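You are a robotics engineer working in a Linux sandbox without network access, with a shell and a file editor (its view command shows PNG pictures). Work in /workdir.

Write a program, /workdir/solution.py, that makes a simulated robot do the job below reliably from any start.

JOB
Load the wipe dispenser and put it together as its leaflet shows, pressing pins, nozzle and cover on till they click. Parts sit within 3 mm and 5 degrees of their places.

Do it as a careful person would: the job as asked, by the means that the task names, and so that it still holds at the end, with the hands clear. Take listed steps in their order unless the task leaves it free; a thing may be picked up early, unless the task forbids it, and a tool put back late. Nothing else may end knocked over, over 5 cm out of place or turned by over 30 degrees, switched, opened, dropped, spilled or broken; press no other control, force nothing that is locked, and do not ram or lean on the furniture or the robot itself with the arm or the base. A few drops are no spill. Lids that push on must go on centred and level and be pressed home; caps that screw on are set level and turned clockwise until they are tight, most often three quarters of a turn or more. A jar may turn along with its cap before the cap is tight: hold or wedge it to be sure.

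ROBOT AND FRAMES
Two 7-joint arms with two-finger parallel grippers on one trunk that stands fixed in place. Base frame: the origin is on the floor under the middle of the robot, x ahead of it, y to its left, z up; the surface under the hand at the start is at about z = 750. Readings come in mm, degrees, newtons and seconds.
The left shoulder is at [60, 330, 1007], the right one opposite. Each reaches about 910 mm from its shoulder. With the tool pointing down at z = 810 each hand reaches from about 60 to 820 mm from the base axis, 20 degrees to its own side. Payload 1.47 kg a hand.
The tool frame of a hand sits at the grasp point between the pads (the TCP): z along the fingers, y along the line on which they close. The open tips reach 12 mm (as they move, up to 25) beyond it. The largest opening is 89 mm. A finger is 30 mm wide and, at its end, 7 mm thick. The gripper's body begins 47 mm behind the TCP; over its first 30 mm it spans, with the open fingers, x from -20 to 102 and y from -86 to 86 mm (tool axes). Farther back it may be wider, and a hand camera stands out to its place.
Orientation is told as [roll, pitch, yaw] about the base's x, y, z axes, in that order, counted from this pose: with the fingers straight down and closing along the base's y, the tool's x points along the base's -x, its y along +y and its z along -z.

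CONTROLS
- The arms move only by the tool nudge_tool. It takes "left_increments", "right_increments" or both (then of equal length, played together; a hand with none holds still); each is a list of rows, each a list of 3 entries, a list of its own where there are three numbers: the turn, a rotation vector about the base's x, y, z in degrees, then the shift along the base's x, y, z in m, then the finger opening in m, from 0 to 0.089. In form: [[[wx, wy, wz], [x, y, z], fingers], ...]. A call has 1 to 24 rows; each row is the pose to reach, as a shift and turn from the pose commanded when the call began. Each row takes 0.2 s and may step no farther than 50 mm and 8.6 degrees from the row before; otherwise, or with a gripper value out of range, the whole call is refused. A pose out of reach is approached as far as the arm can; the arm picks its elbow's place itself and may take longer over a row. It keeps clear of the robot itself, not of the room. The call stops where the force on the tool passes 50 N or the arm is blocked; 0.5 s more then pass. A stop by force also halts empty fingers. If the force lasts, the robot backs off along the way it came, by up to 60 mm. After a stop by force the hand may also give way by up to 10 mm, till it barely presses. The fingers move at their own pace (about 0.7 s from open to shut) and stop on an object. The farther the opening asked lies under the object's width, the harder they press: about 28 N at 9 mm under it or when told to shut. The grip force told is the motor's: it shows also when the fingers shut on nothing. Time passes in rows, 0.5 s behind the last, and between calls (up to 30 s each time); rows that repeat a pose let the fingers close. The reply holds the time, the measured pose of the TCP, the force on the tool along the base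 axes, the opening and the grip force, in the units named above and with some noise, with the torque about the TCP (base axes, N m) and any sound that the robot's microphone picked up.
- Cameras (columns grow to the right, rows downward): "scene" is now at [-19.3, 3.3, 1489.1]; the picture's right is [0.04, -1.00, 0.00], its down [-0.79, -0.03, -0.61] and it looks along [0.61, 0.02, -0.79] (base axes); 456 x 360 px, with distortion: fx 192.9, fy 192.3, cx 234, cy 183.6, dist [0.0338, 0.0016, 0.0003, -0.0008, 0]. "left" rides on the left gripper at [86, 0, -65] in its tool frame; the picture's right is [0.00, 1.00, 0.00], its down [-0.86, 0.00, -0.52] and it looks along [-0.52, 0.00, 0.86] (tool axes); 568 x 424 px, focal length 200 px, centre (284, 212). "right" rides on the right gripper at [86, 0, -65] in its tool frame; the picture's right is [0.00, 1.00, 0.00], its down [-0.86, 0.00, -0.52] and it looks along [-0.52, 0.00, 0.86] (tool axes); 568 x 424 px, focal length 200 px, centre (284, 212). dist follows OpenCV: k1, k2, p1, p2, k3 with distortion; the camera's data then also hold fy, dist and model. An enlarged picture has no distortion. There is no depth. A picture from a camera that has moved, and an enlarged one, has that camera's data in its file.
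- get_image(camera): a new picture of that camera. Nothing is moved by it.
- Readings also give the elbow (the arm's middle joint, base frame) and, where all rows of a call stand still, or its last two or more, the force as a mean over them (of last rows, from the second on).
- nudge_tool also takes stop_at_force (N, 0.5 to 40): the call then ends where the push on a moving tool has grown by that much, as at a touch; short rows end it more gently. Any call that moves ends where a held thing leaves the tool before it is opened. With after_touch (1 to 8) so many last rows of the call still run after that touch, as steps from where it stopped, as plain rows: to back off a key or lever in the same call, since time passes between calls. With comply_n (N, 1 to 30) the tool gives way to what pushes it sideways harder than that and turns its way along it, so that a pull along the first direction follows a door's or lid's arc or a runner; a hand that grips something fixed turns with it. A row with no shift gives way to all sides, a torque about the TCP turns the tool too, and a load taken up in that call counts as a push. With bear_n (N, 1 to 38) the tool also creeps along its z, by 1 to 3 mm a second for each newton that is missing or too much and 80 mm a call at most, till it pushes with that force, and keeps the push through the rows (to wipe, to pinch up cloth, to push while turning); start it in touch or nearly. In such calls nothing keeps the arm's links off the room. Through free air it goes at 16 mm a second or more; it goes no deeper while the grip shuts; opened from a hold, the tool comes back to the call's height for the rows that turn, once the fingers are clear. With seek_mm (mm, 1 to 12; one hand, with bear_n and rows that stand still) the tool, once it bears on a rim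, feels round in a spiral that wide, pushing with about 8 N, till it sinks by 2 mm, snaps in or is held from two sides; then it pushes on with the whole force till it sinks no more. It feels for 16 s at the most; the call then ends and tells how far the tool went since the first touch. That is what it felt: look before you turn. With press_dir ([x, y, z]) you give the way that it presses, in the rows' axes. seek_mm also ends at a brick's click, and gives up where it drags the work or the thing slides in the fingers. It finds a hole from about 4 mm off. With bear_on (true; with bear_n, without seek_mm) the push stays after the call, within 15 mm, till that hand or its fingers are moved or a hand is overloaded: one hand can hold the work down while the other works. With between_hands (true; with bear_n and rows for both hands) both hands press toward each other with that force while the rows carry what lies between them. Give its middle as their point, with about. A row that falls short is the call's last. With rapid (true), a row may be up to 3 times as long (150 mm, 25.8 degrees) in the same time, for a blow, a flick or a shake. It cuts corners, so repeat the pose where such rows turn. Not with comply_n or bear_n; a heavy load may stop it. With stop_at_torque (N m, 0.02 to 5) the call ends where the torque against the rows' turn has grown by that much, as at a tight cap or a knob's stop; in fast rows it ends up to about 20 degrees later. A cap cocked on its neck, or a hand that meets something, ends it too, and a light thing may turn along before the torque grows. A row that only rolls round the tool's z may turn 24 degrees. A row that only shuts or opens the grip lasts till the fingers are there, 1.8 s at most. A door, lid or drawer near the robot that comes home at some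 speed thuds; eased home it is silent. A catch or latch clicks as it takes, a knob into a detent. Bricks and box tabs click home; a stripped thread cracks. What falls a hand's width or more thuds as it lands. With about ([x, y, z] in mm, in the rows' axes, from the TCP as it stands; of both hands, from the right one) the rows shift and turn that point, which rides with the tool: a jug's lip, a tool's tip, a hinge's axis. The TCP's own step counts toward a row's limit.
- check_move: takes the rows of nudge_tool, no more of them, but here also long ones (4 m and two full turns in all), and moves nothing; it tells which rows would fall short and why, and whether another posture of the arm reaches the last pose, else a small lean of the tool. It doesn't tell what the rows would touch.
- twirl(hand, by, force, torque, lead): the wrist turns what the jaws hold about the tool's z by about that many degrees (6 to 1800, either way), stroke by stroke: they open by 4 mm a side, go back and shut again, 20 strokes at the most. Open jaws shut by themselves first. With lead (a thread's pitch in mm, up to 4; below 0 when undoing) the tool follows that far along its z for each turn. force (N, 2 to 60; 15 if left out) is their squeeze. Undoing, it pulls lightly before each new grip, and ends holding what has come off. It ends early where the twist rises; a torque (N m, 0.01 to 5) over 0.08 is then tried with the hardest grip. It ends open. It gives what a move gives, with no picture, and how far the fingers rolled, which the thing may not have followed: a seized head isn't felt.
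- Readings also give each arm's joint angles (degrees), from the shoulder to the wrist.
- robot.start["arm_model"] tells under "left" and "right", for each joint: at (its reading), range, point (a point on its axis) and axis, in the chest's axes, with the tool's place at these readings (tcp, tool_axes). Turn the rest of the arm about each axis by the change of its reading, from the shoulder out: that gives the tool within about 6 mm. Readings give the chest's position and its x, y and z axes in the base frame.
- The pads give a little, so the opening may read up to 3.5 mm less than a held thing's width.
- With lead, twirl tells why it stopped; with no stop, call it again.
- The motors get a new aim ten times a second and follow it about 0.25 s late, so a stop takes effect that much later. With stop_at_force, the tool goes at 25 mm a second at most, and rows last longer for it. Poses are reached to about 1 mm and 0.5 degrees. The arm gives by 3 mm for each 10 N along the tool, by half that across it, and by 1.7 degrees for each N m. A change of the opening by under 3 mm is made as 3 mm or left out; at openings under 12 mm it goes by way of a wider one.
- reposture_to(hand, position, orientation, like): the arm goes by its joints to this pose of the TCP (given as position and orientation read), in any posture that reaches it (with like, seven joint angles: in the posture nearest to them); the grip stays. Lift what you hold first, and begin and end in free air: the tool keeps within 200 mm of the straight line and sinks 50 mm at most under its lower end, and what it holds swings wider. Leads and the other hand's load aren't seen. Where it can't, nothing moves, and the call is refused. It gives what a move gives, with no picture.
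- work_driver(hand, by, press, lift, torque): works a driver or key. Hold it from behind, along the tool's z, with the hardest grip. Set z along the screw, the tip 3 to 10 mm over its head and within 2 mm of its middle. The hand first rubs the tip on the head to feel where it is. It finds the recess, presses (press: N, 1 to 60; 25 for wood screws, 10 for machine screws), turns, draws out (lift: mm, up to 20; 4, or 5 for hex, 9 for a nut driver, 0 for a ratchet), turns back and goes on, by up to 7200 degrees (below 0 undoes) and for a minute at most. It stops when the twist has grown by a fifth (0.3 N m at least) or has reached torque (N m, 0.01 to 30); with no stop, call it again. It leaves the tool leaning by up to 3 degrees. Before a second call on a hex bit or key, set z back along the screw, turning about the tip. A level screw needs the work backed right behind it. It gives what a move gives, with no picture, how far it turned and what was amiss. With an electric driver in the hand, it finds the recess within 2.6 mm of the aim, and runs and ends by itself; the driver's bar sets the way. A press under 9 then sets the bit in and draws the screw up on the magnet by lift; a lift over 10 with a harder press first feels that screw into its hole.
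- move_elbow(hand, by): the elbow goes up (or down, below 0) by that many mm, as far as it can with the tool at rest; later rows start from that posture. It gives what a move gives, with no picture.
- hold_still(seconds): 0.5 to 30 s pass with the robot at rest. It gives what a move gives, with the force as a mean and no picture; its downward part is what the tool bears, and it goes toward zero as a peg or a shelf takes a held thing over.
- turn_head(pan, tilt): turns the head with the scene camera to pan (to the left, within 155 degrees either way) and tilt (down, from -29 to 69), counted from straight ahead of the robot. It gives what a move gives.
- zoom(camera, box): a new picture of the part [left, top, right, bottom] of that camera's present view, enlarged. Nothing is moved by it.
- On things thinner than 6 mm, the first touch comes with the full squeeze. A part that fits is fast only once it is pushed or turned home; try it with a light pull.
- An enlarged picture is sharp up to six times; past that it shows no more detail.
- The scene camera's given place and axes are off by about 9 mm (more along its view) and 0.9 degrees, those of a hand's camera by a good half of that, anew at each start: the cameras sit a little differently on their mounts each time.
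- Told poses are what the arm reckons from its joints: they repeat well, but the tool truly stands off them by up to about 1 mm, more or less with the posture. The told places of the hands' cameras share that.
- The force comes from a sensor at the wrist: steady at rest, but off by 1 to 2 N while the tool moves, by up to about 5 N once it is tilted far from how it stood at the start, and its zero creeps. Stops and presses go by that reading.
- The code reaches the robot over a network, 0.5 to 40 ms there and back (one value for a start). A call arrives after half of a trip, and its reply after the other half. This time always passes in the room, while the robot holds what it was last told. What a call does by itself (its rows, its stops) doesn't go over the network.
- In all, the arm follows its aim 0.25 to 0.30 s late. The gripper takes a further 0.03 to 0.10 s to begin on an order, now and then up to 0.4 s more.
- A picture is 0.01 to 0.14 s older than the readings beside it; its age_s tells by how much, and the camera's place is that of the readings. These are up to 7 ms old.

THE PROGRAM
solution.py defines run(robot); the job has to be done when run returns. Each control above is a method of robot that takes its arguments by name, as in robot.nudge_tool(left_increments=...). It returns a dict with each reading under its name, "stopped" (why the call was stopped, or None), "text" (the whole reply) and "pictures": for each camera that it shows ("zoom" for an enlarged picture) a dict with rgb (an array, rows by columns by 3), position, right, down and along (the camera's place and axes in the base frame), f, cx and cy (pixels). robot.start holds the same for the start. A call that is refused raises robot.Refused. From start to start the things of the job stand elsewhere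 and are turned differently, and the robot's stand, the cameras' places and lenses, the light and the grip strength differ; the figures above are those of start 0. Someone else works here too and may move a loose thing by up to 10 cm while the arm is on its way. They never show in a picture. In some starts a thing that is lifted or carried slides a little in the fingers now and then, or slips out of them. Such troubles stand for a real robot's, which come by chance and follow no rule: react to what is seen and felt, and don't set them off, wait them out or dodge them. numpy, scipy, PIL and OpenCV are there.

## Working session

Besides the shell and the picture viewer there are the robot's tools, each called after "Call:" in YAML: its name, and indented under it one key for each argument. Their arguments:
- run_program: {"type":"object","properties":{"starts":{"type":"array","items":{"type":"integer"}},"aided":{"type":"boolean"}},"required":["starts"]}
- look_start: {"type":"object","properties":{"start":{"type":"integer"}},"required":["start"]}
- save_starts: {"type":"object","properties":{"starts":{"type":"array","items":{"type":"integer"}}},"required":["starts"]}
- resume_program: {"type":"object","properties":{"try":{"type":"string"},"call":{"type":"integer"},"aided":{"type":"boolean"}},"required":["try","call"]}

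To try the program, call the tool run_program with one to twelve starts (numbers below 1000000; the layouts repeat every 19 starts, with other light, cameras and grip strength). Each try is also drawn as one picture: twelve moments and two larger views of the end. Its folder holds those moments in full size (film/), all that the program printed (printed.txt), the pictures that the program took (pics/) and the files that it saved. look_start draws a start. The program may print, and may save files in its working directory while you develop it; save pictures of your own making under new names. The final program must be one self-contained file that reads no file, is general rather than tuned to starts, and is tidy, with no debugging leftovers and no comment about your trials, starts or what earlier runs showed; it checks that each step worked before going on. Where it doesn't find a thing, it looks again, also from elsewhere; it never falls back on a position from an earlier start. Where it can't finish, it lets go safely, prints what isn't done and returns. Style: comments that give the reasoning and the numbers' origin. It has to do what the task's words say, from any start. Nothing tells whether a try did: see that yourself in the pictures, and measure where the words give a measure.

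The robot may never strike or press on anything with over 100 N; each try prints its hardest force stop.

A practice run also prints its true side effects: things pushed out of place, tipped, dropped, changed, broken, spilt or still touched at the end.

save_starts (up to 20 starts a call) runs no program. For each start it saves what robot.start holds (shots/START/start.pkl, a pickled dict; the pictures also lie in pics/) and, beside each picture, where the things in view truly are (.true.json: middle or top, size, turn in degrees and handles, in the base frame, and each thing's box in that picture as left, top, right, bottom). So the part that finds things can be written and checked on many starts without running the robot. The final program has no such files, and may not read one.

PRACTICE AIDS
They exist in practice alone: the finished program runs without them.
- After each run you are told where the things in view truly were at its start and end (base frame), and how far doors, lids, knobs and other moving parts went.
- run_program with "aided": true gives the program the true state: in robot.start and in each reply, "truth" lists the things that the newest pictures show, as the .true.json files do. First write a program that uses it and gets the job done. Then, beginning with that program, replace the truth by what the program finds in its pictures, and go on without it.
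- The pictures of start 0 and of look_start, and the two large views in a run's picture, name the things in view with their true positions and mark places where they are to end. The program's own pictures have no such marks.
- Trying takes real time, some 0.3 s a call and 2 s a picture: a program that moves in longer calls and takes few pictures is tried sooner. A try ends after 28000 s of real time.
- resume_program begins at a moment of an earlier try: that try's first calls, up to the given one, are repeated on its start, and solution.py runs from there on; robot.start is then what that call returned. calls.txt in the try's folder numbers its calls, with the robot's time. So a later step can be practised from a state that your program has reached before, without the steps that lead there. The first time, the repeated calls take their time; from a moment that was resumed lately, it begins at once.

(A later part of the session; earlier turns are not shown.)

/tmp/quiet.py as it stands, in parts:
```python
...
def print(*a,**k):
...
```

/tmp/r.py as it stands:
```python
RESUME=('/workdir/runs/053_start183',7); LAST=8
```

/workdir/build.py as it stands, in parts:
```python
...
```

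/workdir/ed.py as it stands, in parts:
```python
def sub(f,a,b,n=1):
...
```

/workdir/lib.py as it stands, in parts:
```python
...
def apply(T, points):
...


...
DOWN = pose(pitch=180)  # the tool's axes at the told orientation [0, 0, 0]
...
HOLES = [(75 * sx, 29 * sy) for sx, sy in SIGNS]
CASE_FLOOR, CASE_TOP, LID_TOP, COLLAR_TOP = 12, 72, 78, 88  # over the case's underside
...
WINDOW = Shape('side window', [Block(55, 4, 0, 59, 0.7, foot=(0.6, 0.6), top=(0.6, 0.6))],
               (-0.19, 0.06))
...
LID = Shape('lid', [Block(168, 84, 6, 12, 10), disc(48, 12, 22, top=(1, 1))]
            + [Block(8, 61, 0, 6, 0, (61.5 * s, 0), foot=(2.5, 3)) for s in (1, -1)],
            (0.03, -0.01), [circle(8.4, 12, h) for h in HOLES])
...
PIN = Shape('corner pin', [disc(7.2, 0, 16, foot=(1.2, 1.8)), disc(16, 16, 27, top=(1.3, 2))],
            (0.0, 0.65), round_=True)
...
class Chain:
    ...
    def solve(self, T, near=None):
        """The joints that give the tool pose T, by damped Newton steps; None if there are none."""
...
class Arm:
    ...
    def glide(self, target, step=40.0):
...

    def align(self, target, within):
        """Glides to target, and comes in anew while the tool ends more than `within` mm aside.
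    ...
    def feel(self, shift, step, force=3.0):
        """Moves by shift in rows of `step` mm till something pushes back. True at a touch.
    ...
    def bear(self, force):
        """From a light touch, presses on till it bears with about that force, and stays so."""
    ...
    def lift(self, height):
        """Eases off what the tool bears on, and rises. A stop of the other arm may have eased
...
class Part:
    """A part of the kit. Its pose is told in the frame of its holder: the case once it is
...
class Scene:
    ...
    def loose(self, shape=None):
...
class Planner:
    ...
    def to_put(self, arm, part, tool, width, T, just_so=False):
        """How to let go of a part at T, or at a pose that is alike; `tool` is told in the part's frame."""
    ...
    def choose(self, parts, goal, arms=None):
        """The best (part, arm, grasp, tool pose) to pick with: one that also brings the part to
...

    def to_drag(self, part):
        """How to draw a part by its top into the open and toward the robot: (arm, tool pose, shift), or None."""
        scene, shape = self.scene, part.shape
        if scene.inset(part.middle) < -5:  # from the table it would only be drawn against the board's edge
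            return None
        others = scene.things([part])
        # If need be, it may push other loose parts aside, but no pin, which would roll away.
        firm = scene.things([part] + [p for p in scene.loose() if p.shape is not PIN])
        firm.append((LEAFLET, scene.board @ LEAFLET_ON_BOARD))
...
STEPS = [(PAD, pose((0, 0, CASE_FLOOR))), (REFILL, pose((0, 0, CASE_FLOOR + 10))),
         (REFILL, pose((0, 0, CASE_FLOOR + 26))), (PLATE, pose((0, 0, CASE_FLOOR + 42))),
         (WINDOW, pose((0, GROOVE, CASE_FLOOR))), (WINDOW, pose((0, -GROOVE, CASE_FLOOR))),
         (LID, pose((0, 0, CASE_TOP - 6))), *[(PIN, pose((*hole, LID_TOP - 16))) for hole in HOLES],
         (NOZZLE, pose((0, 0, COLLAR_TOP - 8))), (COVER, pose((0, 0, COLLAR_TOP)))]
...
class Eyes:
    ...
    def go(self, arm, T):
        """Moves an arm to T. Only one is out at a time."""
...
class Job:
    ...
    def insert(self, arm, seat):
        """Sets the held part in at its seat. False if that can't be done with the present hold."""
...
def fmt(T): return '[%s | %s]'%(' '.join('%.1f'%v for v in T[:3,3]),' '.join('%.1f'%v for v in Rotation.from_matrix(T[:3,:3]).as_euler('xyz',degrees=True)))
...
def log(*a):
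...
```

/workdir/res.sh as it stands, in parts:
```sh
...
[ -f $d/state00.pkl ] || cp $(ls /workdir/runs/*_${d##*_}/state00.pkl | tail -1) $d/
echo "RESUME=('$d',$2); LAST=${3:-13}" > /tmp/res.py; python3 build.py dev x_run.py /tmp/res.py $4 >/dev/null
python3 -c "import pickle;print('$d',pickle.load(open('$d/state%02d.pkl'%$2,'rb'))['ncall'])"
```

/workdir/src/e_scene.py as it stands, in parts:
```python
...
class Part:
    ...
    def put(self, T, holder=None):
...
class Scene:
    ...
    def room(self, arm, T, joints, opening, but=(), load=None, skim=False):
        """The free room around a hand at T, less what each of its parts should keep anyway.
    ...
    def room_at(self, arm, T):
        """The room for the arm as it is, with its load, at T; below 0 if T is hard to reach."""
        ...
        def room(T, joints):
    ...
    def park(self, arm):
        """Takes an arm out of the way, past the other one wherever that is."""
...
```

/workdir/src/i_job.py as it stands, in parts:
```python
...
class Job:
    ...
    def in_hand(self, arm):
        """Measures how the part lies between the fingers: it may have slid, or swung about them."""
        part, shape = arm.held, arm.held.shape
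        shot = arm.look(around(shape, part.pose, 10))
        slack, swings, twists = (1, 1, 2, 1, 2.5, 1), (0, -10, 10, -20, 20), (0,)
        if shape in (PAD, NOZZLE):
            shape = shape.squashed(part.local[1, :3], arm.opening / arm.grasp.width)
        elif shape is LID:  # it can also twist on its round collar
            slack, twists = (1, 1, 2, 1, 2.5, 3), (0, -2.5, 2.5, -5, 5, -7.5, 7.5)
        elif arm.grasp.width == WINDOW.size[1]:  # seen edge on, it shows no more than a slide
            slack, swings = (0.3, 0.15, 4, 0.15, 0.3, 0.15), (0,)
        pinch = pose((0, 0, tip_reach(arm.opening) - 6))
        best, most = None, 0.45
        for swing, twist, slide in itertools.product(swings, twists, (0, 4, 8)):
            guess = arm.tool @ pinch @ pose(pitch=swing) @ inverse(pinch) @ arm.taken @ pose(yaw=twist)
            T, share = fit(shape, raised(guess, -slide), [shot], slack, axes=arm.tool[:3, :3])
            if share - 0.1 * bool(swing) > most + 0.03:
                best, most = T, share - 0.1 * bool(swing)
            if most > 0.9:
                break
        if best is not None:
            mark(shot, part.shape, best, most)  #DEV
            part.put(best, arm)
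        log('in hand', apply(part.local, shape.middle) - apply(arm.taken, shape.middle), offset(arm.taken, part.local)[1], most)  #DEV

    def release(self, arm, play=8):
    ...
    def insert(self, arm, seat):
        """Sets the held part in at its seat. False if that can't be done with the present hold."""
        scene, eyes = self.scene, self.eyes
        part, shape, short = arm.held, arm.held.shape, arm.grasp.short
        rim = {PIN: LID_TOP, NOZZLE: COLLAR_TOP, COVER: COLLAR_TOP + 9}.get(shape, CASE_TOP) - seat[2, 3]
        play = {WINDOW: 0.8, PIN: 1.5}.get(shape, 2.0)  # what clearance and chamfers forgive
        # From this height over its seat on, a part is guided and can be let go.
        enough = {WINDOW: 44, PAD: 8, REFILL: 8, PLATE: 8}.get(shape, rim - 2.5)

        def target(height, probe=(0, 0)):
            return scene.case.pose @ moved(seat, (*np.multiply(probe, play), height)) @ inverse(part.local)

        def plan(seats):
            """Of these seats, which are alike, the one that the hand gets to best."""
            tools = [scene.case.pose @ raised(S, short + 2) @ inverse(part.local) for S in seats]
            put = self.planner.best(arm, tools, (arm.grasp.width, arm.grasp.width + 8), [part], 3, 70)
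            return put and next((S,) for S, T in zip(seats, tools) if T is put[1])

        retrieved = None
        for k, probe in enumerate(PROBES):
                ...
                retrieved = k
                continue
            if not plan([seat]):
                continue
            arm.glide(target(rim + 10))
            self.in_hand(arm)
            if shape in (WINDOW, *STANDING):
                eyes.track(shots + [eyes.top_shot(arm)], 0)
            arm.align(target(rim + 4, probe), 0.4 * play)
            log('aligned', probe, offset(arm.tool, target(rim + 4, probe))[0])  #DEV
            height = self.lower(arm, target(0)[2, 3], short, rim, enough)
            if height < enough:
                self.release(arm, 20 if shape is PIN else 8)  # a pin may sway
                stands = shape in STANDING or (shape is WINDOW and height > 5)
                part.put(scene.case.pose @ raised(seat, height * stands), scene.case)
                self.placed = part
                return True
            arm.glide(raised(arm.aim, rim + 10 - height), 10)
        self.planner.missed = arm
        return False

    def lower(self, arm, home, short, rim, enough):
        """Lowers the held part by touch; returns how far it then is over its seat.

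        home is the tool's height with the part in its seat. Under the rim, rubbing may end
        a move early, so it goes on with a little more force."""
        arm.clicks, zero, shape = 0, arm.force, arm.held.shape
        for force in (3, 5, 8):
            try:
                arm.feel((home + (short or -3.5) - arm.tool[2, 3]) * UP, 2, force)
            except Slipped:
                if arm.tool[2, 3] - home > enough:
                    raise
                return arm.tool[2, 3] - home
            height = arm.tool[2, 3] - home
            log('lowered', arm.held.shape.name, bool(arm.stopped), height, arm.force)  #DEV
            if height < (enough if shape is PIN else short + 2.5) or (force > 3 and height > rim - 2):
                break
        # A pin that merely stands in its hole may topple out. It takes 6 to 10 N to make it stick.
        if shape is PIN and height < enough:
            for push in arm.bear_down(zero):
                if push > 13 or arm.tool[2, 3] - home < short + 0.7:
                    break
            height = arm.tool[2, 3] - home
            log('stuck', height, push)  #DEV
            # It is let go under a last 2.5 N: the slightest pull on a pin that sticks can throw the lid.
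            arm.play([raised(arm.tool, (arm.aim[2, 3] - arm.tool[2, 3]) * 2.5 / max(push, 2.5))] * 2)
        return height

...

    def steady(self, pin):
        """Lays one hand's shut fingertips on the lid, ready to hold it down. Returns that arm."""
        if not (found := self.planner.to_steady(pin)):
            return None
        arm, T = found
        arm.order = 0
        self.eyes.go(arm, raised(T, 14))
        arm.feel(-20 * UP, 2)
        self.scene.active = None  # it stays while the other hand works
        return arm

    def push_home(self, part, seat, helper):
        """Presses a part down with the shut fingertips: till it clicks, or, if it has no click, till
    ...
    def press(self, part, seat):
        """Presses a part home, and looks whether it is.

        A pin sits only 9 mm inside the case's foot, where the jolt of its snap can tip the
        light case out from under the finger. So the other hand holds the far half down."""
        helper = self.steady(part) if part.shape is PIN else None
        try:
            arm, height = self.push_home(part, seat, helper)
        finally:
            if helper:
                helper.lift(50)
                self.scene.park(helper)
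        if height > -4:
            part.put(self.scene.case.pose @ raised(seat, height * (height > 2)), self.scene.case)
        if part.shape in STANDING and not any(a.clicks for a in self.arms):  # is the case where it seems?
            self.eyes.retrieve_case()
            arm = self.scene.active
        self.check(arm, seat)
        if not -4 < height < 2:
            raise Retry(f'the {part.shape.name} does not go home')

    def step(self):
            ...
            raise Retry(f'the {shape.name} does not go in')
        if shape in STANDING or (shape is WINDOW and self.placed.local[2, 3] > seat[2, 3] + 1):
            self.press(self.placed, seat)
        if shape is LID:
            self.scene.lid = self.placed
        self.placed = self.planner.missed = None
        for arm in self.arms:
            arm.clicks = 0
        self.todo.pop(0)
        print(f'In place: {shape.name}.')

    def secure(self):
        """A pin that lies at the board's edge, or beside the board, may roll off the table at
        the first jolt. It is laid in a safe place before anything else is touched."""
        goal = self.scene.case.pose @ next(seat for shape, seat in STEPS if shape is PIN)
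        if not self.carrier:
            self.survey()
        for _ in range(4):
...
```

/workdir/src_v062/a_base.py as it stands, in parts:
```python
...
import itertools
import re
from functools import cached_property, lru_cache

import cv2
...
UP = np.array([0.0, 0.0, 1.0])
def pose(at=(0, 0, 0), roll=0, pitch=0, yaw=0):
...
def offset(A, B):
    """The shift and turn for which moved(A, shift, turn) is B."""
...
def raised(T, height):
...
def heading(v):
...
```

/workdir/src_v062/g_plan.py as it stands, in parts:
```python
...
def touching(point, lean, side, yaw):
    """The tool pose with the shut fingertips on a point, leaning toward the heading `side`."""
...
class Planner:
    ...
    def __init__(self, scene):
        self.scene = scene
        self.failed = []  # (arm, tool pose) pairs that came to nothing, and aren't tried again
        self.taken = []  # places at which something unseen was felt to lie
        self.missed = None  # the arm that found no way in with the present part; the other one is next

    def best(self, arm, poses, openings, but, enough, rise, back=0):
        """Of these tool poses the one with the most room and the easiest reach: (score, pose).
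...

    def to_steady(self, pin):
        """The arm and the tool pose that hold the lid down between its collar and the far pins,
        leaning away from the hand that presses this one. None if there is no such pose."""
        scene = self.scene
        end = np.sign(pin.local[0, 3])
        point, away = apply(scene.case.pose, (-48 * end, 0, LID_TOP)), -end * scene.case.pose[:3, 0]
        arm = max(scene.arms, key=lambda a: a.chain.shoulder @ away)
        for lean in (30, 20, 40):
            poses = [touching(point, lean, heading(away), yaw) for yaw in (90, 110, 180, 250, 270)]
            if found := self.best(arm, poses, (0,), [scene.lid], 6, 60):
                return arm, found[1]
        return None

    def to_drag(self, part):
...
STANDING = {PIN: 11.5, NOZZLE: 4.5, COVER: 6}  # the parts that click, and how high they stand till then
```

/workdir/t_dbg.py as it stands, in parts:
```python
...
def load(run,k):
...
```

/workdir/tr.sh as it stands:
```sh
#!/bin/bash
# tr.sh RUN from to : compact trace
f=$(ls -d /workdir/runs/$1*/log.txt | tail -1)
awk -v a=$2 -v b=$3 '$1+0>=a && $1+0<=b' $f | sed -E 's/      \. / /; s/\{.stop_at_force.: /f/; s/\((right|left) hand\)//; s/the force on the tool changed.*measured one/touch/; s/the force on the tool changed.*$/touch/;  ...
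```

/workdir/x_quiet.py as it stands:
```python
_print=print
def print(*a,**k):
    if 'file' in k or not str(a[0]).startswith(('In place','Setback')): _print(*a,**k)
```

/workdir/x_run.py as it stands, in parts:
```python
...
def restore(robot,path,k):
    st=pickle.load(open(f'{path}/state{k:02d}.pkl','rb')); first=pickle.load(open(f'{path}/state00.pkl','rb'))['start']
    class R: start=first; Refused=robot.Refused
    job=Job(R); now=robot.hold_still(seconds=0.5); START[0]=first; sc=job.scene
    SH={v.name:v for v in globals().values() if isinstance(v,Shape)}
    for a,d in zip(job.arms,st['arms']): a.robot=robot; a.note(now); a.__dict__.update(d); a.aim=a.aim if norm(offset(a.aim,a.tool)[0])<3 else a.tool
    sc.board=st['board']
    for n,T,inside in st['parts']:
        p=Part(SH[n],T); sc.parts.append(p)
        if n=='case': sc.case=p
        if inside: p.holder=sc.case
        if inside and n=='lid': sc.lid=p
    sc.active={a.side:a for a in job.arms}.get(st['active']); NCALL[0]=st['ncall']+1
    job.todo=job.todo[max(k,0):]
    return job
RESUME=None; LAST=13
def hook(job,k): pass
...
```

```bash
cd /workdir && cp -r src src_v063 && grep -n "missed\b" src/*.py | grep -v "fingers missed" && python3 - <<'E'
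from ed import *
J='src/i_job.py'; G='src/g_plan.py'
sub('src/a_base.py',"import re\n","import re\nfrom contextlib import contextmanager, nullcontext\n")
sub(J,"""            arm.align(target(rim + 4, probe), 0.4 * play)
            log('aligned', probe, offset(arm.tool, target(rim + 4, probe))[0])  #DEV
            height = self.lower(arm, target(0)[2, 3], short, rim, enough)
            if height < enough:
                self.release(arm, 20 if shape is PIN else 8)  # a pin may sway
                stands = shape in STANDING or (shape is WINDOW and height > 5)
                part.put(scene.case.pose @ raised(seat, height * stands), scene.case)
                self.placed = part
                return True
            arm.glide(raised(arm.aim, rim + 10 - height), 10)
""","""            with self.steady(seat) if lid_is_loose else nullcontext() as helper:
                arm.align(target(rim + 4, probe), 0.4 * play)
                log('aligned', probe, offset(arm.tool, target(rim + 4, probe))[0])  #DEV
                height = self.lower(arm, target(0)[2, 3], short, rim, enough, helper)
                if height < enough:
                    self.release(arm, 20 if shape is PIN else 8)  # a pin may sway
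                    stands = shape in STANDING or (shape is WINDOW and height > 5)
                    part.put(scene.case.pose @ raised(seat, height * stands), scene.case)
                    self.placed = part
                    return True
                arm.glide(raised(arm.aim, rim + 10 - height), 10)
""")
sub(J,"""get(shape, rim - 2.5)

""","""get(shape, rim - 2.5)
        # Till a pin has locked it, the light lid can spring off the case as one is pushed through it.
        lid_is_loose = shape is PIN and [s for s, _ in self.todo].count(PIN) == len(HOLES)

""")
sub(J,"def lower(self, arm, home, short, rim, enough):","def lower(self, arm, home, short, rim, enough, helper):")
sub(J,"""        a move early, so it goes on with a little more force.\"\"\"
        arm.clicks, zero, shape = 0, arm.force, arm.held.shape
""","""        a move early, so it goes on with a little more force. A helper holds the lid down.\"\"\"
        arm.clicks, zero, shape = 0, arm.force, arm.held.shape
        if helper:
            helper.bear(6)
""")
sub(J,"""        if shape is PIN and height < enough:
            for push in""","""        if shape is PIN and height < enough:
            if helper:  # anew, as a stop at a touch takes the push off both hands
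                helper.bear(6)
            for push in""")
sub(J,"""    def steady(self, pin):
        \"\"\"Lays one hand's shut fingertips on the lid, ready to hold it down. Returns that arm.\"\"\"
        if not (found := self.planner.to_steady(pin)):
            return None
        arm, T = found
        arm.order = 0
        self.eyes.go(arm, raised(T, 14))
        arm.feel(-20 * UP, 2)
        self.scene.active = None  # it stays while the other hand works
        return arm
""","""    @contextmanager
    def steady(self, seat):
        \"\"\"Keeps one hand's shut fingertips on the lid, ready to hold it down, while the other works
        at a pin's seat. Yields that arm, or None if it is not free or has no room.\"\"\"
        scene, carrier = self.scene, self.carrier
        if carrier:
            scene.active = None  # so that it stays over the seat and isn't parked
        arm, T = self.planner.to_steady(seat)
        if T is None:
            scene.active = carrier or scene.active
            yield None
            return
        arm.order = 0
        self.eyes.go(arm, raised(T, 14))
        arm.feel(-20 * UP, 2)
        scene.active = carrier
        try:
            yield arm
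        finally:
            arm.lift(50)
            scene.park(arm)
""")
sub(J,"""        helper = self.steady(part) if part.shape is PIN else None
        try:
            arm, height = self.push_home(part, seat, helper)
        finally:
            if helper:
                helper.lift(50)
                self.scene.park(helper)
""","""        with self.steady(seat) if part.shape is PIN else nullcontext() as helper:
            arm, height = self.push_home(part, seat, helper)
""")
sub(J,"self.planner.missed = arm","self.planner.spared = arm")
sub(J,"""        if shape is LID:
            self.scene.lid = self.placed
        self.placed = self.planner.missed = None
        for arm in self.arms:
            arm.clicks = 0
        self.todo.pop(0)
""","""        self.todo.pop(0)
        self.planner.spared = None
        if shape is LID:
            self.scene.lid = self.placed
            self.planner.spared = self.planner.to_steady(self.todo[0][1])[0]
        self.placed = None
        for arm in self.arms:
            arm.clicks = 0
""")
s=open(G).read()
s=s.replace("        self.missed = None  # the arm that found no way in with the present part; the other one is next\n",
"        self.spared = None  # the arm to pass over: it found no way in with the part, or is to hold the lid\n").replace("self.missed","self.spared")
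open(G,'w').write(s)
sub(G,"""    def to_steady(self, pin):
        \"\"\"The arm and the tool pose that hold the lid down between its collar and the far pins,
        leaning away from the hand that presses this one. None if there is no such pose.\"\"\"
        scene = self.scene
        end = np.sign(pin.local[0, 3])
""","""    def to_steady(self, seat):
        \"\"\"The arm and the tool pose that hold the lid down between its collar and the far pins,
        leaning away from the hand that works at this pin's seat. The pose is None if none is free.\"\"\"
        scene = self.scene
        end = np.sign(seat[0, 3])
""")
sub(G,"""        for lean in (30, 20, 40):
            poses = [touching(point, lean, heading(away), yaw) for yaw in (90, 110, 180, 250, 270)]
            if found := self.best(arm, poses, (0,), [scene.lid], 6, 60):
                return arm, found[1]
        return None
""","""        for lean in () if arm.held else (30, 20, 40):
            poses = [touching(point, lean, heading(away), yaw) for yaw in (90, 110, 180, 250, 270)]
            found = self.best(arm, poses, (0,), [scene.lid], 6, 60)
            if found and scene.room_at(arm, raised(found[1], 25)) > 4:  # what a way there needs
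                return arm, found[1]
        return arm, None
""")
E
grep -n "missed\b" src/*.py; grep -n "helper" src/i_job.py; python3 build.py lib
```

```text
src/g_plan.py:132:        self.missed = None  # the arm that found no way in with the present part; the other one is next
src/g_plan.py:188:                cost = grasp.cost + norm((part.middle - arm.chain.shoulder)[1]) / 300 + 6 * (arm is self.missed)
src/g_plan.py:270:        finals = [(a, g) for a, g in finals if a is not self.missed] or finals
src/i_job.py:247:        self.planner.missed = arm
src/i_job.py:393:        self.placed = self.planner.missed = None
src/i_job.py:106:            raise Retry(f'the fingers missed the {part.shape.name}')
239:            with self.steady(seat) if lid_is_loose else nullcontext() as helper:
242:                height = self.lower(arm, target(0)[2, 3], short, rim, enough, helper)
253:    def lower(self, arm, home, short, rim, enough, helper):
257:        a move early, so it goes on with a little more force. A helper holds the lid down."""
259:        if helper:
260:            helper.bear(6)
274:            if helper:  # anew, as a stop at a touch takes the push off both hands
275:                helper.bear(6)
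335:    def push_home(self, part, seat, helper):
340:        arms = [a for a in self.arms if a is not helper]
351:        if helper:  # only now, as a stop at a touch takes the push off both hands
352:            helper.bear(15)
367:        with self.steady(seat) if part.shape is PIN else nullcontext() as helper:
368:            arm, height = self.push_home(part, seat, helper)
2269 lines
```

```bash
cd /workdir && python3 - <<'E'
from ed import *
J='src/i_job.py'; G='src/g_plan.py'
s=open(G).read()
a=s.index("    def to_steady(self, seat):"); b=s.index("    def to_drag(")
s=s[:a]+'''    def far_arm(self, seat):
        """The arm that has the case between itself and a pin's seat."""
        way = seat[0, 3] * self.scene.case.pose[:3, 0]
        return min(self.scene.arms, key=lambda arm: arm.chain.shoulder @ way)

    def to_steady(self, arm, seat):
        """The tool pose that holds the lid down between its collar and the far pins, leaning
        away from the hand that works at this pin's seat. None if there is no such pose."""
        scene, end = self.scene, np.sign(seat[0, 3])
        point, away = apply(scene.case.pose, (-48 * end, 0, LID_TOP)), -end * scene.case.pose[:3, 0]
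        for lean in (30, 20, 40):
            poses = [touching(point, lean, heading(away), yaw) for yaw in (90, 110, 180, 250, 270)]
            if found := self.best(arm, poses, (0,), [scene.lid], 6, 60):
                over = raised(found[1], 25)
                if scene.room(arm, over, arm.chain.solve(over), 0) > 4:  # as much as the way there needs
                    return found[1]
        return None

'''+s[b:]
open(G,'w').write(s)
sub(J,"""        scene, carrier = self.scene, self.carrier
        if carrier:
            scene.active = None  # so that it stays over the seat and isn't parked
        arm, T = self.planner.to_steady(seat)
        if T is None:
""","""        scene, carrier, arm = self.scene, self.carrier, self.planner.far_arm(seat)
        if carrier:
            scene.active = None  # so that it stays over the seat and isn't parked
        T = None if arm is carrier else self.planner.to_steady(arm, seat)
        log('steady', arm.side, T)  #DEV
        if T is None:
""")
sub(J,"""        self.planner.spared = None
        if shape is LID:
            self.scene.lid = self.placed
            self.planner.spared = self.planner.to_steady(self.todo[0][1])[0]
        self.placed = None
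""","""        if shape is LID:
            self.scene.lid = self.placed
        self.planner.spared = self.planner.far_arm(self.todo[0][1]) if shape is LID else None
        self.placed = None
""")
sub('x_run.py',"    job.todo=job.todo[max(k,0):]\n","    job.todo=job.todo[max(k,0):]\n    if k==7: job.planner.spared=job.planner.far_arm(job.todo[0][1])\n")
E
python3 build.py lib && cat > /tmp/tst.py <<'E'
import sys; sys.path.insert(0,'/workdir')
import lib,glob,pickle,numpy as np
from lib import *
lib.log=lambda *a:None
SH={v.name:v for v in vars(lib).values() if isinstance(v,Shape)}
for path in sorted(glob.glob('/workdir/runs/06[125]_*')):
    try: st=pickle.load(open(path+'/state07.pkl','rb')); first=pickle.load(open(path+'/state00.pkl','rb'))['start']
    except Exception: continue
    if first is None: continue
    class R: start=first; Refused=KeyError
    job=Job(R); sc=job.scene; sc.board=st['board']
    for n,T,inside in st['parts']:
        p=Part(SH[n],T); sc.parts.append(p)
        if n=='case': sc.case=p
        if inside: p.holder=sc.case
        if inside and n=='lid': sc.lid=p
    for a in job.arms: a.joints=a.rest_joints; a.tool=a.rest
    seat=STEPS[7][1]; pl=job.planner; goal=sc.case.pose@seat
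    old=pl.choose(sc.loose(PIN),goal)
    pl.spared=pl.far_arm(seat)
    part,arm,g,T=pl.choose(sc.loose(PIN),goal)
    put=pl.to_put(arm,part,g.tool,g.width,raised(goal,(g.short or 0)+2))
    out=None
    if put and arm is not pl.spared:
        arm.joints=arm.chain.solve(raised(put[1],16)); arm.opening=16
        out=pl.to_steady(pl.spared,seat)
    print(path[-3:],'old',old[1].side,'new',arm.side,g.final,put and fmt(put[1]@DOWN),'helper',out is not None and fmt(out@DOWN))
E
OMP_NUM_THREADS=1 python3 /tmp/tst.py
```

```text
2273 lines
195 old right new right True [679.8 15.2 870.7 | 0.0 -45.0 89.9] helper [649.7 170.7 867.1 | 30.0 0.0 -179.5]
196 old right new right True [632.8 -135.4 870.2 | 0.0 -45.0 97.8] helper [600.3 20.0 866.5 | 0.0 -30.0 -89.7]
197 old right new right True [542.0 -80.7 870.7 | 0.0 -37.0 124.5] helper [500.8 70.0 866.3 | 0.0 -30.0 -89.4]
198 old left new right True [540.0 -130.1 870.7 | 0.0 -37.0 124.3] helper [500.0 20.9 866.4 | 30.0 -0.0 -179.9]
199 old right new right True [490.7 -81.3 868.9 | -0.0 -45.0 126.2] helper [449.2 70.3 865.3 | 0.0 -30.0 -89.8]
200 old right new right True [540.1 -79.3 871.4 | -0.0 -37.1 124.2] helper [499.3 71.6 867.1 | 0.0 -30.0 -89.5]
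201 old right new right True [634.6 -32.7 870.0 | -0.0 -37.0 109.7] helper [599.0 120.6 865.6 | 0.0 -30.0 -89.9]
202 old right new right True [632.1 -85.3 870.6 | 0.0 -44.9 98.6] helper [600.0 70.1 866.7 | 0.0 -30.0 -90.0]
203 old left new left True [660.9 -71.4 870.4 | -0.1 -37.0 16.3] helper False
204 old right new right False None helper False
205 old right new right True [587.5 -133.4 872.3 | 0.0 -37.0 113.2] helper [551.0 19.5 867.9 | 0.0 -30.0 -90.0]
207 old right new right True [588.0 -81.2 870.8 | 0.0 -45.0 119.3] helper [548.3 71.7 867.1 | 0.0 -30.0 -89.7]
209 old right new right True [634.5 -84.6 870.6 | -0.0 -45.0 104.7] helper [600.3 70.4 866.9 | 30.0 0.0 -180.0]
211 old right new right True [541.2 -79.9 870.6 | 0.1 -37.0 132.3] helper [499.6 69.6 866.1 | 30.0 0.0 179.9]
```

```bash
cd /workdir && printf "RESUME=('/workdir/runs/065_start211',7)\nLAST=8\n" > /tmp/r.py && python3 build.py dev x_run.py x_quiet.py /tmp/r.py && python3 /tmp/unused.py | tail -1
```

```text
2324 lines
undefined set()
```

Call:
resume_program:
  try: "065_start211"
  call: 222

```text
start 211: the program ran to its end; ended at 443 s after 78 calls; force stops 0; side effects: none; picture: runs/075_start211/film.png
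truly, at the start (base frame, mm): moisture pad middle [560.0, 225.0, 775.0], turned -90.0 degrees; wipe refill middle [451.0, 231.0, 770.0], turned -70.0 degrees; wipe refill middle [308.0, 251.0, 770.0], turned -98.0 degrees; weight plate middle [365.0, -206.0, 769.0], turned 8.0 degrees; side window middle [455.0, 376.0, 792.0], turned 0.0 degrees; side window middle [455.0, 336.0, 792.0], turned 0.0 degrees; dispenser lid middle [579.0, -267.0, 773.0], turned -117.0 degrees; corner pin middle [286.0, -129.0, 763.0], turned -95.0 degrees; corner pin middle [397.0, -327.0, 770.0], turned -10.0 degrees; corner pin middle [483.0, -377.0, 770.0], turned -4.0 degrees; corner pin middle [479.0, -229.0, 770.0], turned -71.0 degrees; nozzle middle [286.0, 138.0, 765.0], turned -81.0 degrees; nozzle cover middle [319.0, -340.0, 775.0], turned -61.0 degrees; dispenser case middle [500.0, 10.0, 798.0], turned -90.0 degrees; dispenser parts board middle [455.0, 10.0, 764.0], turned -90.0 degrees; wet wipes pack middle [776.0, -479.0, 768.0]
truly, at the end (base frame, mm): moisture pad middle [501.0, 10.0, 779.0], turned 90.0 degrees; wipe refill middle [501.0, 9.0, 792.0], turned 90.0 degrees; wipe refill middle [501.0, 10.0, 808.0], turned -90.0 degrees; weight plate middle [500.0, 10.0, 823.0], turned 90.0 degrees; side window middle [464.0, 10.0, 804.0], turned -90.0 degrees; side window middle [537.0, 10.0, 804.0], turned -90.0 degrees; dispenser lid middle [500.0, 10.0, 839.0], turned -90.0 degrees; corner pin middle [286.0, -129.0, 763.0], turned -95.0 degrees; corner pin middle [397.0, -327.0, 770.0], turned -10.0 degrees; corner pin middle [529.0, -65.0, 837.0], turned -34.0 degrees; corner pin middle [479.0, -229.0, 770.0], turned -71.0 degrees; nozzle middle [286.0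, 138.0, 765.0], turned -79.0 degrees; nozzle cover middle [319.0, -340.0, 775.0], turned -61.0 degrees; dispenser case middle [500.0, 10.0, 798.0], turned -90.0 degrees
truly, parts that move: navy bottle lid turns from 0 (shut) to 150 (open) degrees: -0 at the start, -0 to -0 on the way, -0 at the end
DONE
```

```bash
cd /workdir; d=$(ls -d runs/*_start211 | tail -1); W=150 ./tr.sh $(basename $d) 236 310
```

```text
 236 in hand [0.1 0.19 0.39] [-0.11 -0.24 0.08] 0.95
 237 track [499.2 9.0 761.6 | -0.1 -0.1 -90.1] 0.99 1
 238 r 4 [541.4 -79.4 886.0 | -0.1 -36.8 134.9] F [-0.44 -0.7 -0.26] w 15.5 28.1 
 239 in hand [0.16 0.2 0.32] [ 0.01 -0.08 -0.01] 0.95
 240 track [499.3 8.9 761.7 | -0.1 -0.1 -90.1] 1.0 2
 240 steady left [499.5 69.3 865.9 | 150.0 0.0 -0.1]
 241 l 0 reposture [499.2 69.0 879.6 | 29.9 -0.2 -179.9] F [-0.4 0.2 -0.1] w 13.9 0.0 
 242 l 3 [499.2 69.1 879.6 | 29.9 -0.2 -179.9] F [-0.42 0.05 0.16] w 0.0 23.1 
 243 l 10 f3.0} [499.7 69.0 863.2 | 29.9 -0.2 -179.9] F [ 0.1 -0.4 0.5] w 0.0 22.9 stop 10 : touch
 244 r 3 [542.2 -79.7 880.6 | -0.1 -36.8 135.0] F [-0.59 -0.8 0.27] w 15.5 28.5 
 244 aligned (0, 0) [-0.18 0.23 -0.23]
 244 press 863.2 [0. 0. 0.] [0. 0.] False
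 245 l 3 [499.9 69.0 863.1 | 30.0 -0.1 -179.9] F [-1.56 0.36 3.6 ] w 0.0 22.8 
 245 press 863.1 [-1.66 0.76 3.1 ] [0.2 0. ] False
 246 l 3 [499.8 69.1 863.1 | 30.2 -0.0 -179.9] F [-1.03 -0.77 6.09] w 0.0 22.7 
 246 press 863.1 [-1.13 -0.37 5.59] [0.1 0.1] False
 247 l 3 [499.8 69.1 863.0 | 30.3 0.1 -179.9] F [-0.64 -0.65 8.91] w 0.0 22.4 
 247 press 863.0 [-0.74 -0.25 8.41] [0.1 0.1] False
 248 r 6 f3} [542.1 -79.5 872.2 | -0.2 -36.8 134.9] F [ 0.1 -0.3 0.2] w 15.5 28.0 stop 6 : touch
 248 lowered corner pin True 11.83 [ 0.1 -0.3 0.2]
 248 press 863.0 [0. 0. 0.] [0. 0.] False
 249 l 3 [499.9 69.2 863.1 | 30.3 0.1 -179.9] F [-1.46 0.54 3.91] w 0.0 22.8 
 249 press 863.1 [-0.82 1.19 -5. ] [0.1 0.1] False
 250 l 3 [500.0 69.2 863.0 | 30.4 0.1 180.0] F [-3.27 1.32 7.69] w 0.0 22.8 
 250 press 863.0 [-2.63 1.97 -1.22] [0.2 0.1] False
 251 l 3 [499.9 69.2 863.0 | 30.6 0.2 180.0] F [-2.2 -0.12 10.07] w 0.0 22.5 
 251 press 863.0 [-1.56 0.53 1.16] [0.1 0.1] False
 252 l 3 [499.9 69.3 862.9 | 30.7 0.3 180.0] F [-1.78 0.12 12.87] w 0.0 22.4 
 252 press 862.9 [-1.14 0.77 3.96] [0.1 0.2] False
 253 l 3 [499.8 69.4 862.8 | 30.8 0.5 180.0] F [-0.7 -1.18 15.29] w 0.0 22.7 
 253 press 862.8 [-0.06 -0.53 6.38] [0. 0.3] False
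 253 press 872.2 [ 0.69 0.5 -0.07] [0. 0.] False
 254 r 3 [542.4 -79.3 872.3 | -0.2 -36.9 135.0] F [-0.76 -0.88 3.56] w 15.5 27.9 
 254 press 872.3 [-0.17 -0.08 3.29] [0.3 0.2] False
 255 r 3 [541.9 -79.5 871.7 | -0.4 -36.9 135.1] F [-0.43 -0.97 6.12] w 15.5 27.6 
 255 press 871.7 [ 0.16 -0.17 5.85] [-0.2 0. ] False
 256 r 3 [541.8 -79.7 871.2 | -0.8 -36.9 135.3] F [0.79 0.51 6.99] w 15.5 27.8 
 256 press 871.2 [1.38 1.31 6.72] [-0.3 -0.2] False
 257 r 3 [542.4 -79.3 870.4 | -0.2 -37.2 135.1] F [-0.87 -0.87 9.84] w 15.5 28.4 
 257 press 870.4 [-0.28 -0.07 9.57] [0.3 0.2] False
 258 r 3 [542.0 -79.5 866.8 | -0.5 -37.0 135.1] F [1.13 0.86 6.54] w 15.5 27.9 
 258 press 866.8 [1.72 1.66 6.27] [-0.1 0. ] False
 258 stuck 6.43 6.27
 259 r 2 [542.2 -79.3 866.8 | 0.0 -37.0 134.9] F [ 0.1 -0.2 2.8] w 15.5 27.7 
 260 r 4 [541.5 -79.6 865.2 | 0.0 -37.0 134.9] F [-0.57 -0.61 0.77] w 35.6 0.1 
 261 r 7 [541.4 -79.8 935.8 | 0.0 -37.0 134.9] F [-0.88 -0.68 0.28] w 35.6 0.0 
 262 l 6 [501.9 68.9 918.9 | 31.3 0.8 -179.9] F [-0.61 -0.19 0.38] w 0.0 22.9 
 263 l 0 reposture [349.8 350.0 1040.4 | 0.1 -0.2 -89.9] F [ 0. -0.1 0.4] w 0.0 23.0 
 264 l 3 [350.1 349.7 1040.3 | 0.0 -0.2 -90.1] F [-0.07 -0.11 0.25] w 0.0 22.8 
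 265 in case [73.9 28.2 68.0 | -0.1 0.0 -135.0] 1.0
 265 steady left [499.5 69.3 865.9 | 150.0 0.0 -0.1]
 266 r 0 reposture [349.9 -350.2 1039.6 | -0.2 -0.0 90.1] F [-0.3 -0.9 0.3] w 35.6 0.0 
 267 r 3 [350.0 -350.0 1039.6 | -0.1 -0.0 90.2] F [-0.37 -0.86 0.34] w 35.6 0.1 
 268 l 0 reposture [499.0 68.9 880.0 | 29.8 -0.1 179.9] F [-0.1 -0.1 0.2] w 0.0 22.4 
 269 l 3 [498.9 69.3 880.3 | 29.9 -0.1 180.0] F [-0.21 -0.01 0.22] w 0.0 23.0 
 270 l 10 f3.0} [499.4 69.8 863.2 | 29.9 -0.1 180.0] F [-0.6 -0.3 0.8] w 0.0 22.9 stop 10 : touch
 271 r 0 reposture [527.6 -63.9 899.3 | 0.0 -0.1 159.9] F [-0.5 -0.8 -0.2] w 35.6 0.1 
 272 r 3 [527.1 -64.4 899.4 | 0.1 -0.2 160.0] F [-0.48 -0.94 0.3 ] w 0.0 22.2 
 273 r 3 [527.5 -65.2 889.1 | 0.0 -0.1 160.0] F [-0.58 -0.73 0.2 ] w 0.0 22.6 
 274 r 9 f3.0} [527.7 -65.0 881.1 | 0.0 -0.1 160.0] F [-0.3 -0.6 0.8] w 0.0 22.6 stop 6 : touch
 274 press 863.2 [0. 0. 0.] [0. 0.] False
 275 l 3 [499.5 69.5 863.1 | 29.9 -0.0 180.0] F [-1.59 0.29 3.59] w 0.0 22.6 
 275 press 863.1 [-0.99 0.59 2.79] [ 0.1 -0.3] False
 276 l 3 [499.4 69.5 863.1 | 30.1 0.1 180.0] F [-1.18 -0.84 6.17] w 0.0 22.9 
 276 press 863.1 [-0.58 -0.54 5.37] [ 0. -0.3] False
 277 l 3 [499.4 69.6 863.0 | 30.2 0.2 180.0] F [-0.83 -0.67 8.87] w 0.0 22.5 
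 277 press 863.0 [-0.23 -0.37 8.07] [ 0. -0.2] False
 278 l 3 [499.4 69.6 862.9 | 30.3 0.2 180.0] F [-1.89 -1.45 12.17] w 0.0 22.6 
 278 press 862.9 [-1.29 -1.15 11.37] [ 0. -0.2] False
 279 l 3 [499.4 69.7 862.9 | 30.4 0.3 180.0] F [-1.39 -1.37 14.77] w 0.0 22.4 
 279 press 862.9 [-0.79 -1.07 13.97] [ 0. -0.1] False
 280 l 3 [499.3 69.7 862.9 | 30.5 0.4 180.0] F [-1.01 -1.16 17.63] w 0.0 22.8 
 280 press 862.9 [-0.41 -0.86 16.83] [-0.1 -0.1] False
 280 press 881.1 [0.28 0.13 0.6 ] [0. 0.] False
 281 r 3 [527.6 -65.0 881.0 | -0.1 0.0 160.0] F [-0.99 -1.1 2.97] w 0.0 22.3 
 281 press 881.0 [-0.41 -0.37 2.77] [-0.1 0. ] False
 282 r 3 [527.4 -64.9 880.9 | -0.2 0.1 160.0] F [-0.76 -1.38 5.7 ] w 0.0 21.5 
 282 press 880.9 [-0.18 -0.65 5.5 ] [-0.3 0.1] False
 283 r 3 [527.5 -64.9 880.9 | -0.3 0.1 160.0] F [-1.47 -0.89 8.59] w 0.0 22.7 
 283 press 880.9 [-0.89 -0.16 8.39] [-0.2 0.1] False
 284 r 3 [527.2 -65.3 880.6 | -0.5 0.3 160.1] F [-1.13 -0.51 10.68] w 0.0 22.2 
 284 press 880.6 [-0.55 0.22 10.48] [-0.5 -0.3] False
 285 r 3 [527.4 -64.8 880.5 | -0.5 0.3 160.0] F [-1.37 -1.12 12.38] w 0.0 22.1 
 285 press 880.5 [-0.79 -0.39 12.18] [-0.3 0.2] False
 286 r 3 [527.4 -64.8 880.0 | -0.6 0.4 160.0] F [-1.89 -0.97 15.12] w 0.0 21.8 
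 286 press 880.0 [-1.31 -0.24 14.92] [-0.3 0.2] False
 287 r 3 [527.6 -64.9 879.6 | -0.7 0.5 160.0] F [-2.34 -1.29 17.59] w 0.0 22.3 
 287 press 879.6 [-1.76 -0.56 17.39] [-0.1 0.1] False
 288 r 3 [527.3 -65.2 879.5 | -0.8 0.6 160.0] F [-2.02 -0.81 18.66] w 0.0 21.9 
 288 press 879.5 [-1.44 -0.08 18.46] [-0.4 -0.2] False
 289 r 3 [527.5 -65.2 879.1 | -0.9 0.6 160.1] F [-2.7 -1.01 21.48] w 0.0 22.0 
 289 press 879.1 [-2.12 -0.28 21.28] [-0.2 -0.2] False
 290 r 3 [527.2 -65.1 878.8 | -1.0 0.8 160.0] F [-2.35 -1.21 23.69] w 0.0 22.6 
 290 press 878.8 [-1.77 -0.48 23.49] [-0.5 -0.1] False
 291 r 3 [527.3 -65.1 878.4 | -1.1 0.8 160.1] F [-2.88 -1.04 25.59] w 0.0 22.6 
 291 press 878.4 [-2.3 -0.31 25.39] [-0.4 -0.1] False
 292 r 3 [526.9 -65.4 874.2 | -1.1 0.9 160.0] F [ 0.2 0.12 21.87] w 0.0 22.3 heard: snap
 292 press 874.2 [ 0.78 0.85 21.67] [-0.8 -0.4] True
 293 r 6 [526.1 -65.5 924.4 | -1.2 1.0 160.0] F [-0.45 -0.96 0.29] w 0.0 23.1 
 294 l 6 [499.6 68.9 912.9 | 30.4 0.3 -179.9] F [-0.53 0.29 0.7 ] w 0.0 22.4 
 295 l 0 reposture [350.2 350.5 1040.2 | 0.1 -0.1 -90.1] F [ 0.3 -0.2 0.2] w 0.0 23.3 
 296 l 3 [350.3 350.4 1040.1 | 0.1 -0.1 -90.3] F [ 0.2 -0.14 0.36] w 0.0 22.7 
 297 in case [74.4 28.5 61.6 | -0.1 -0.0 0.0] 1.0
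 297 STATE 8
 298 r 0 reposture [350.1 -349.9 1040.5 | -0.1 -0.0 90.1] F [-0.2 -0.8 0.1] w 0.0 22.5 
 299 r 3 [350.1 -349.9 1040.4 | -0.1 -0.0 90.1] F [-0.28 -0.78 0.17] w 0.0 22.9 
 300 l 3 [350.3 350.3 1040.1 | 0.1 -0.1 -89.8] F [-0.52 0.12 0.25] w 0.0 22.4 
 300 real 654.26
```

```bash
cd /workdir && python3 build.py final && python3 /tmp/unused.py && awk 'length>120' solution.py | wc -l && cp solution.py final_v076.py && cp -r src src_v076 && diff final_v063.py solution.py | grep -c '^[<>]' && grep -n "def steady" -B1 -A22 solution.py
```

```text
2206 lines
def run 2193
undefined set()
0
97
2033-    @contextmanager
2034:    def steady(self, seat):
2035-        """Keeps one hand's shut fingertips on the lid, ready to hold it down, while the other works
2036-        at a pin's seat. Yields that arm, or None if it is not free or has no room."""
2037-        scene, carrier, arm = self.scene, self.carrier, self.planner.far_arm(seat)
2038-        if carrier:
2039-            scene.active = None  # so that it stays over the seat and isn't parked
2040-        T = None if arm is carrier else self.planner.to_steady(arm, seat)
2041-        if T is None:
2042-            scene.active = carrier or scene.active
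2043-            yield None
2044-            return
2045-        arm.order = 0
2046-        self.eyes.go(arm, raised(T, 14))
2047-        arm.feel(-20 * UP, 2)
2048-        scene.active = carrier
2049-        try:
2050-            yield arm
2051-        finally:
2052-            arm.lift(50)
2053-            scene.park(arm)
2054-
2055-    def push_home(self, part, seat, helper):
2056-        """Presses a part down with the shut fingertips: till it clicks, or, if it has no click, till
```

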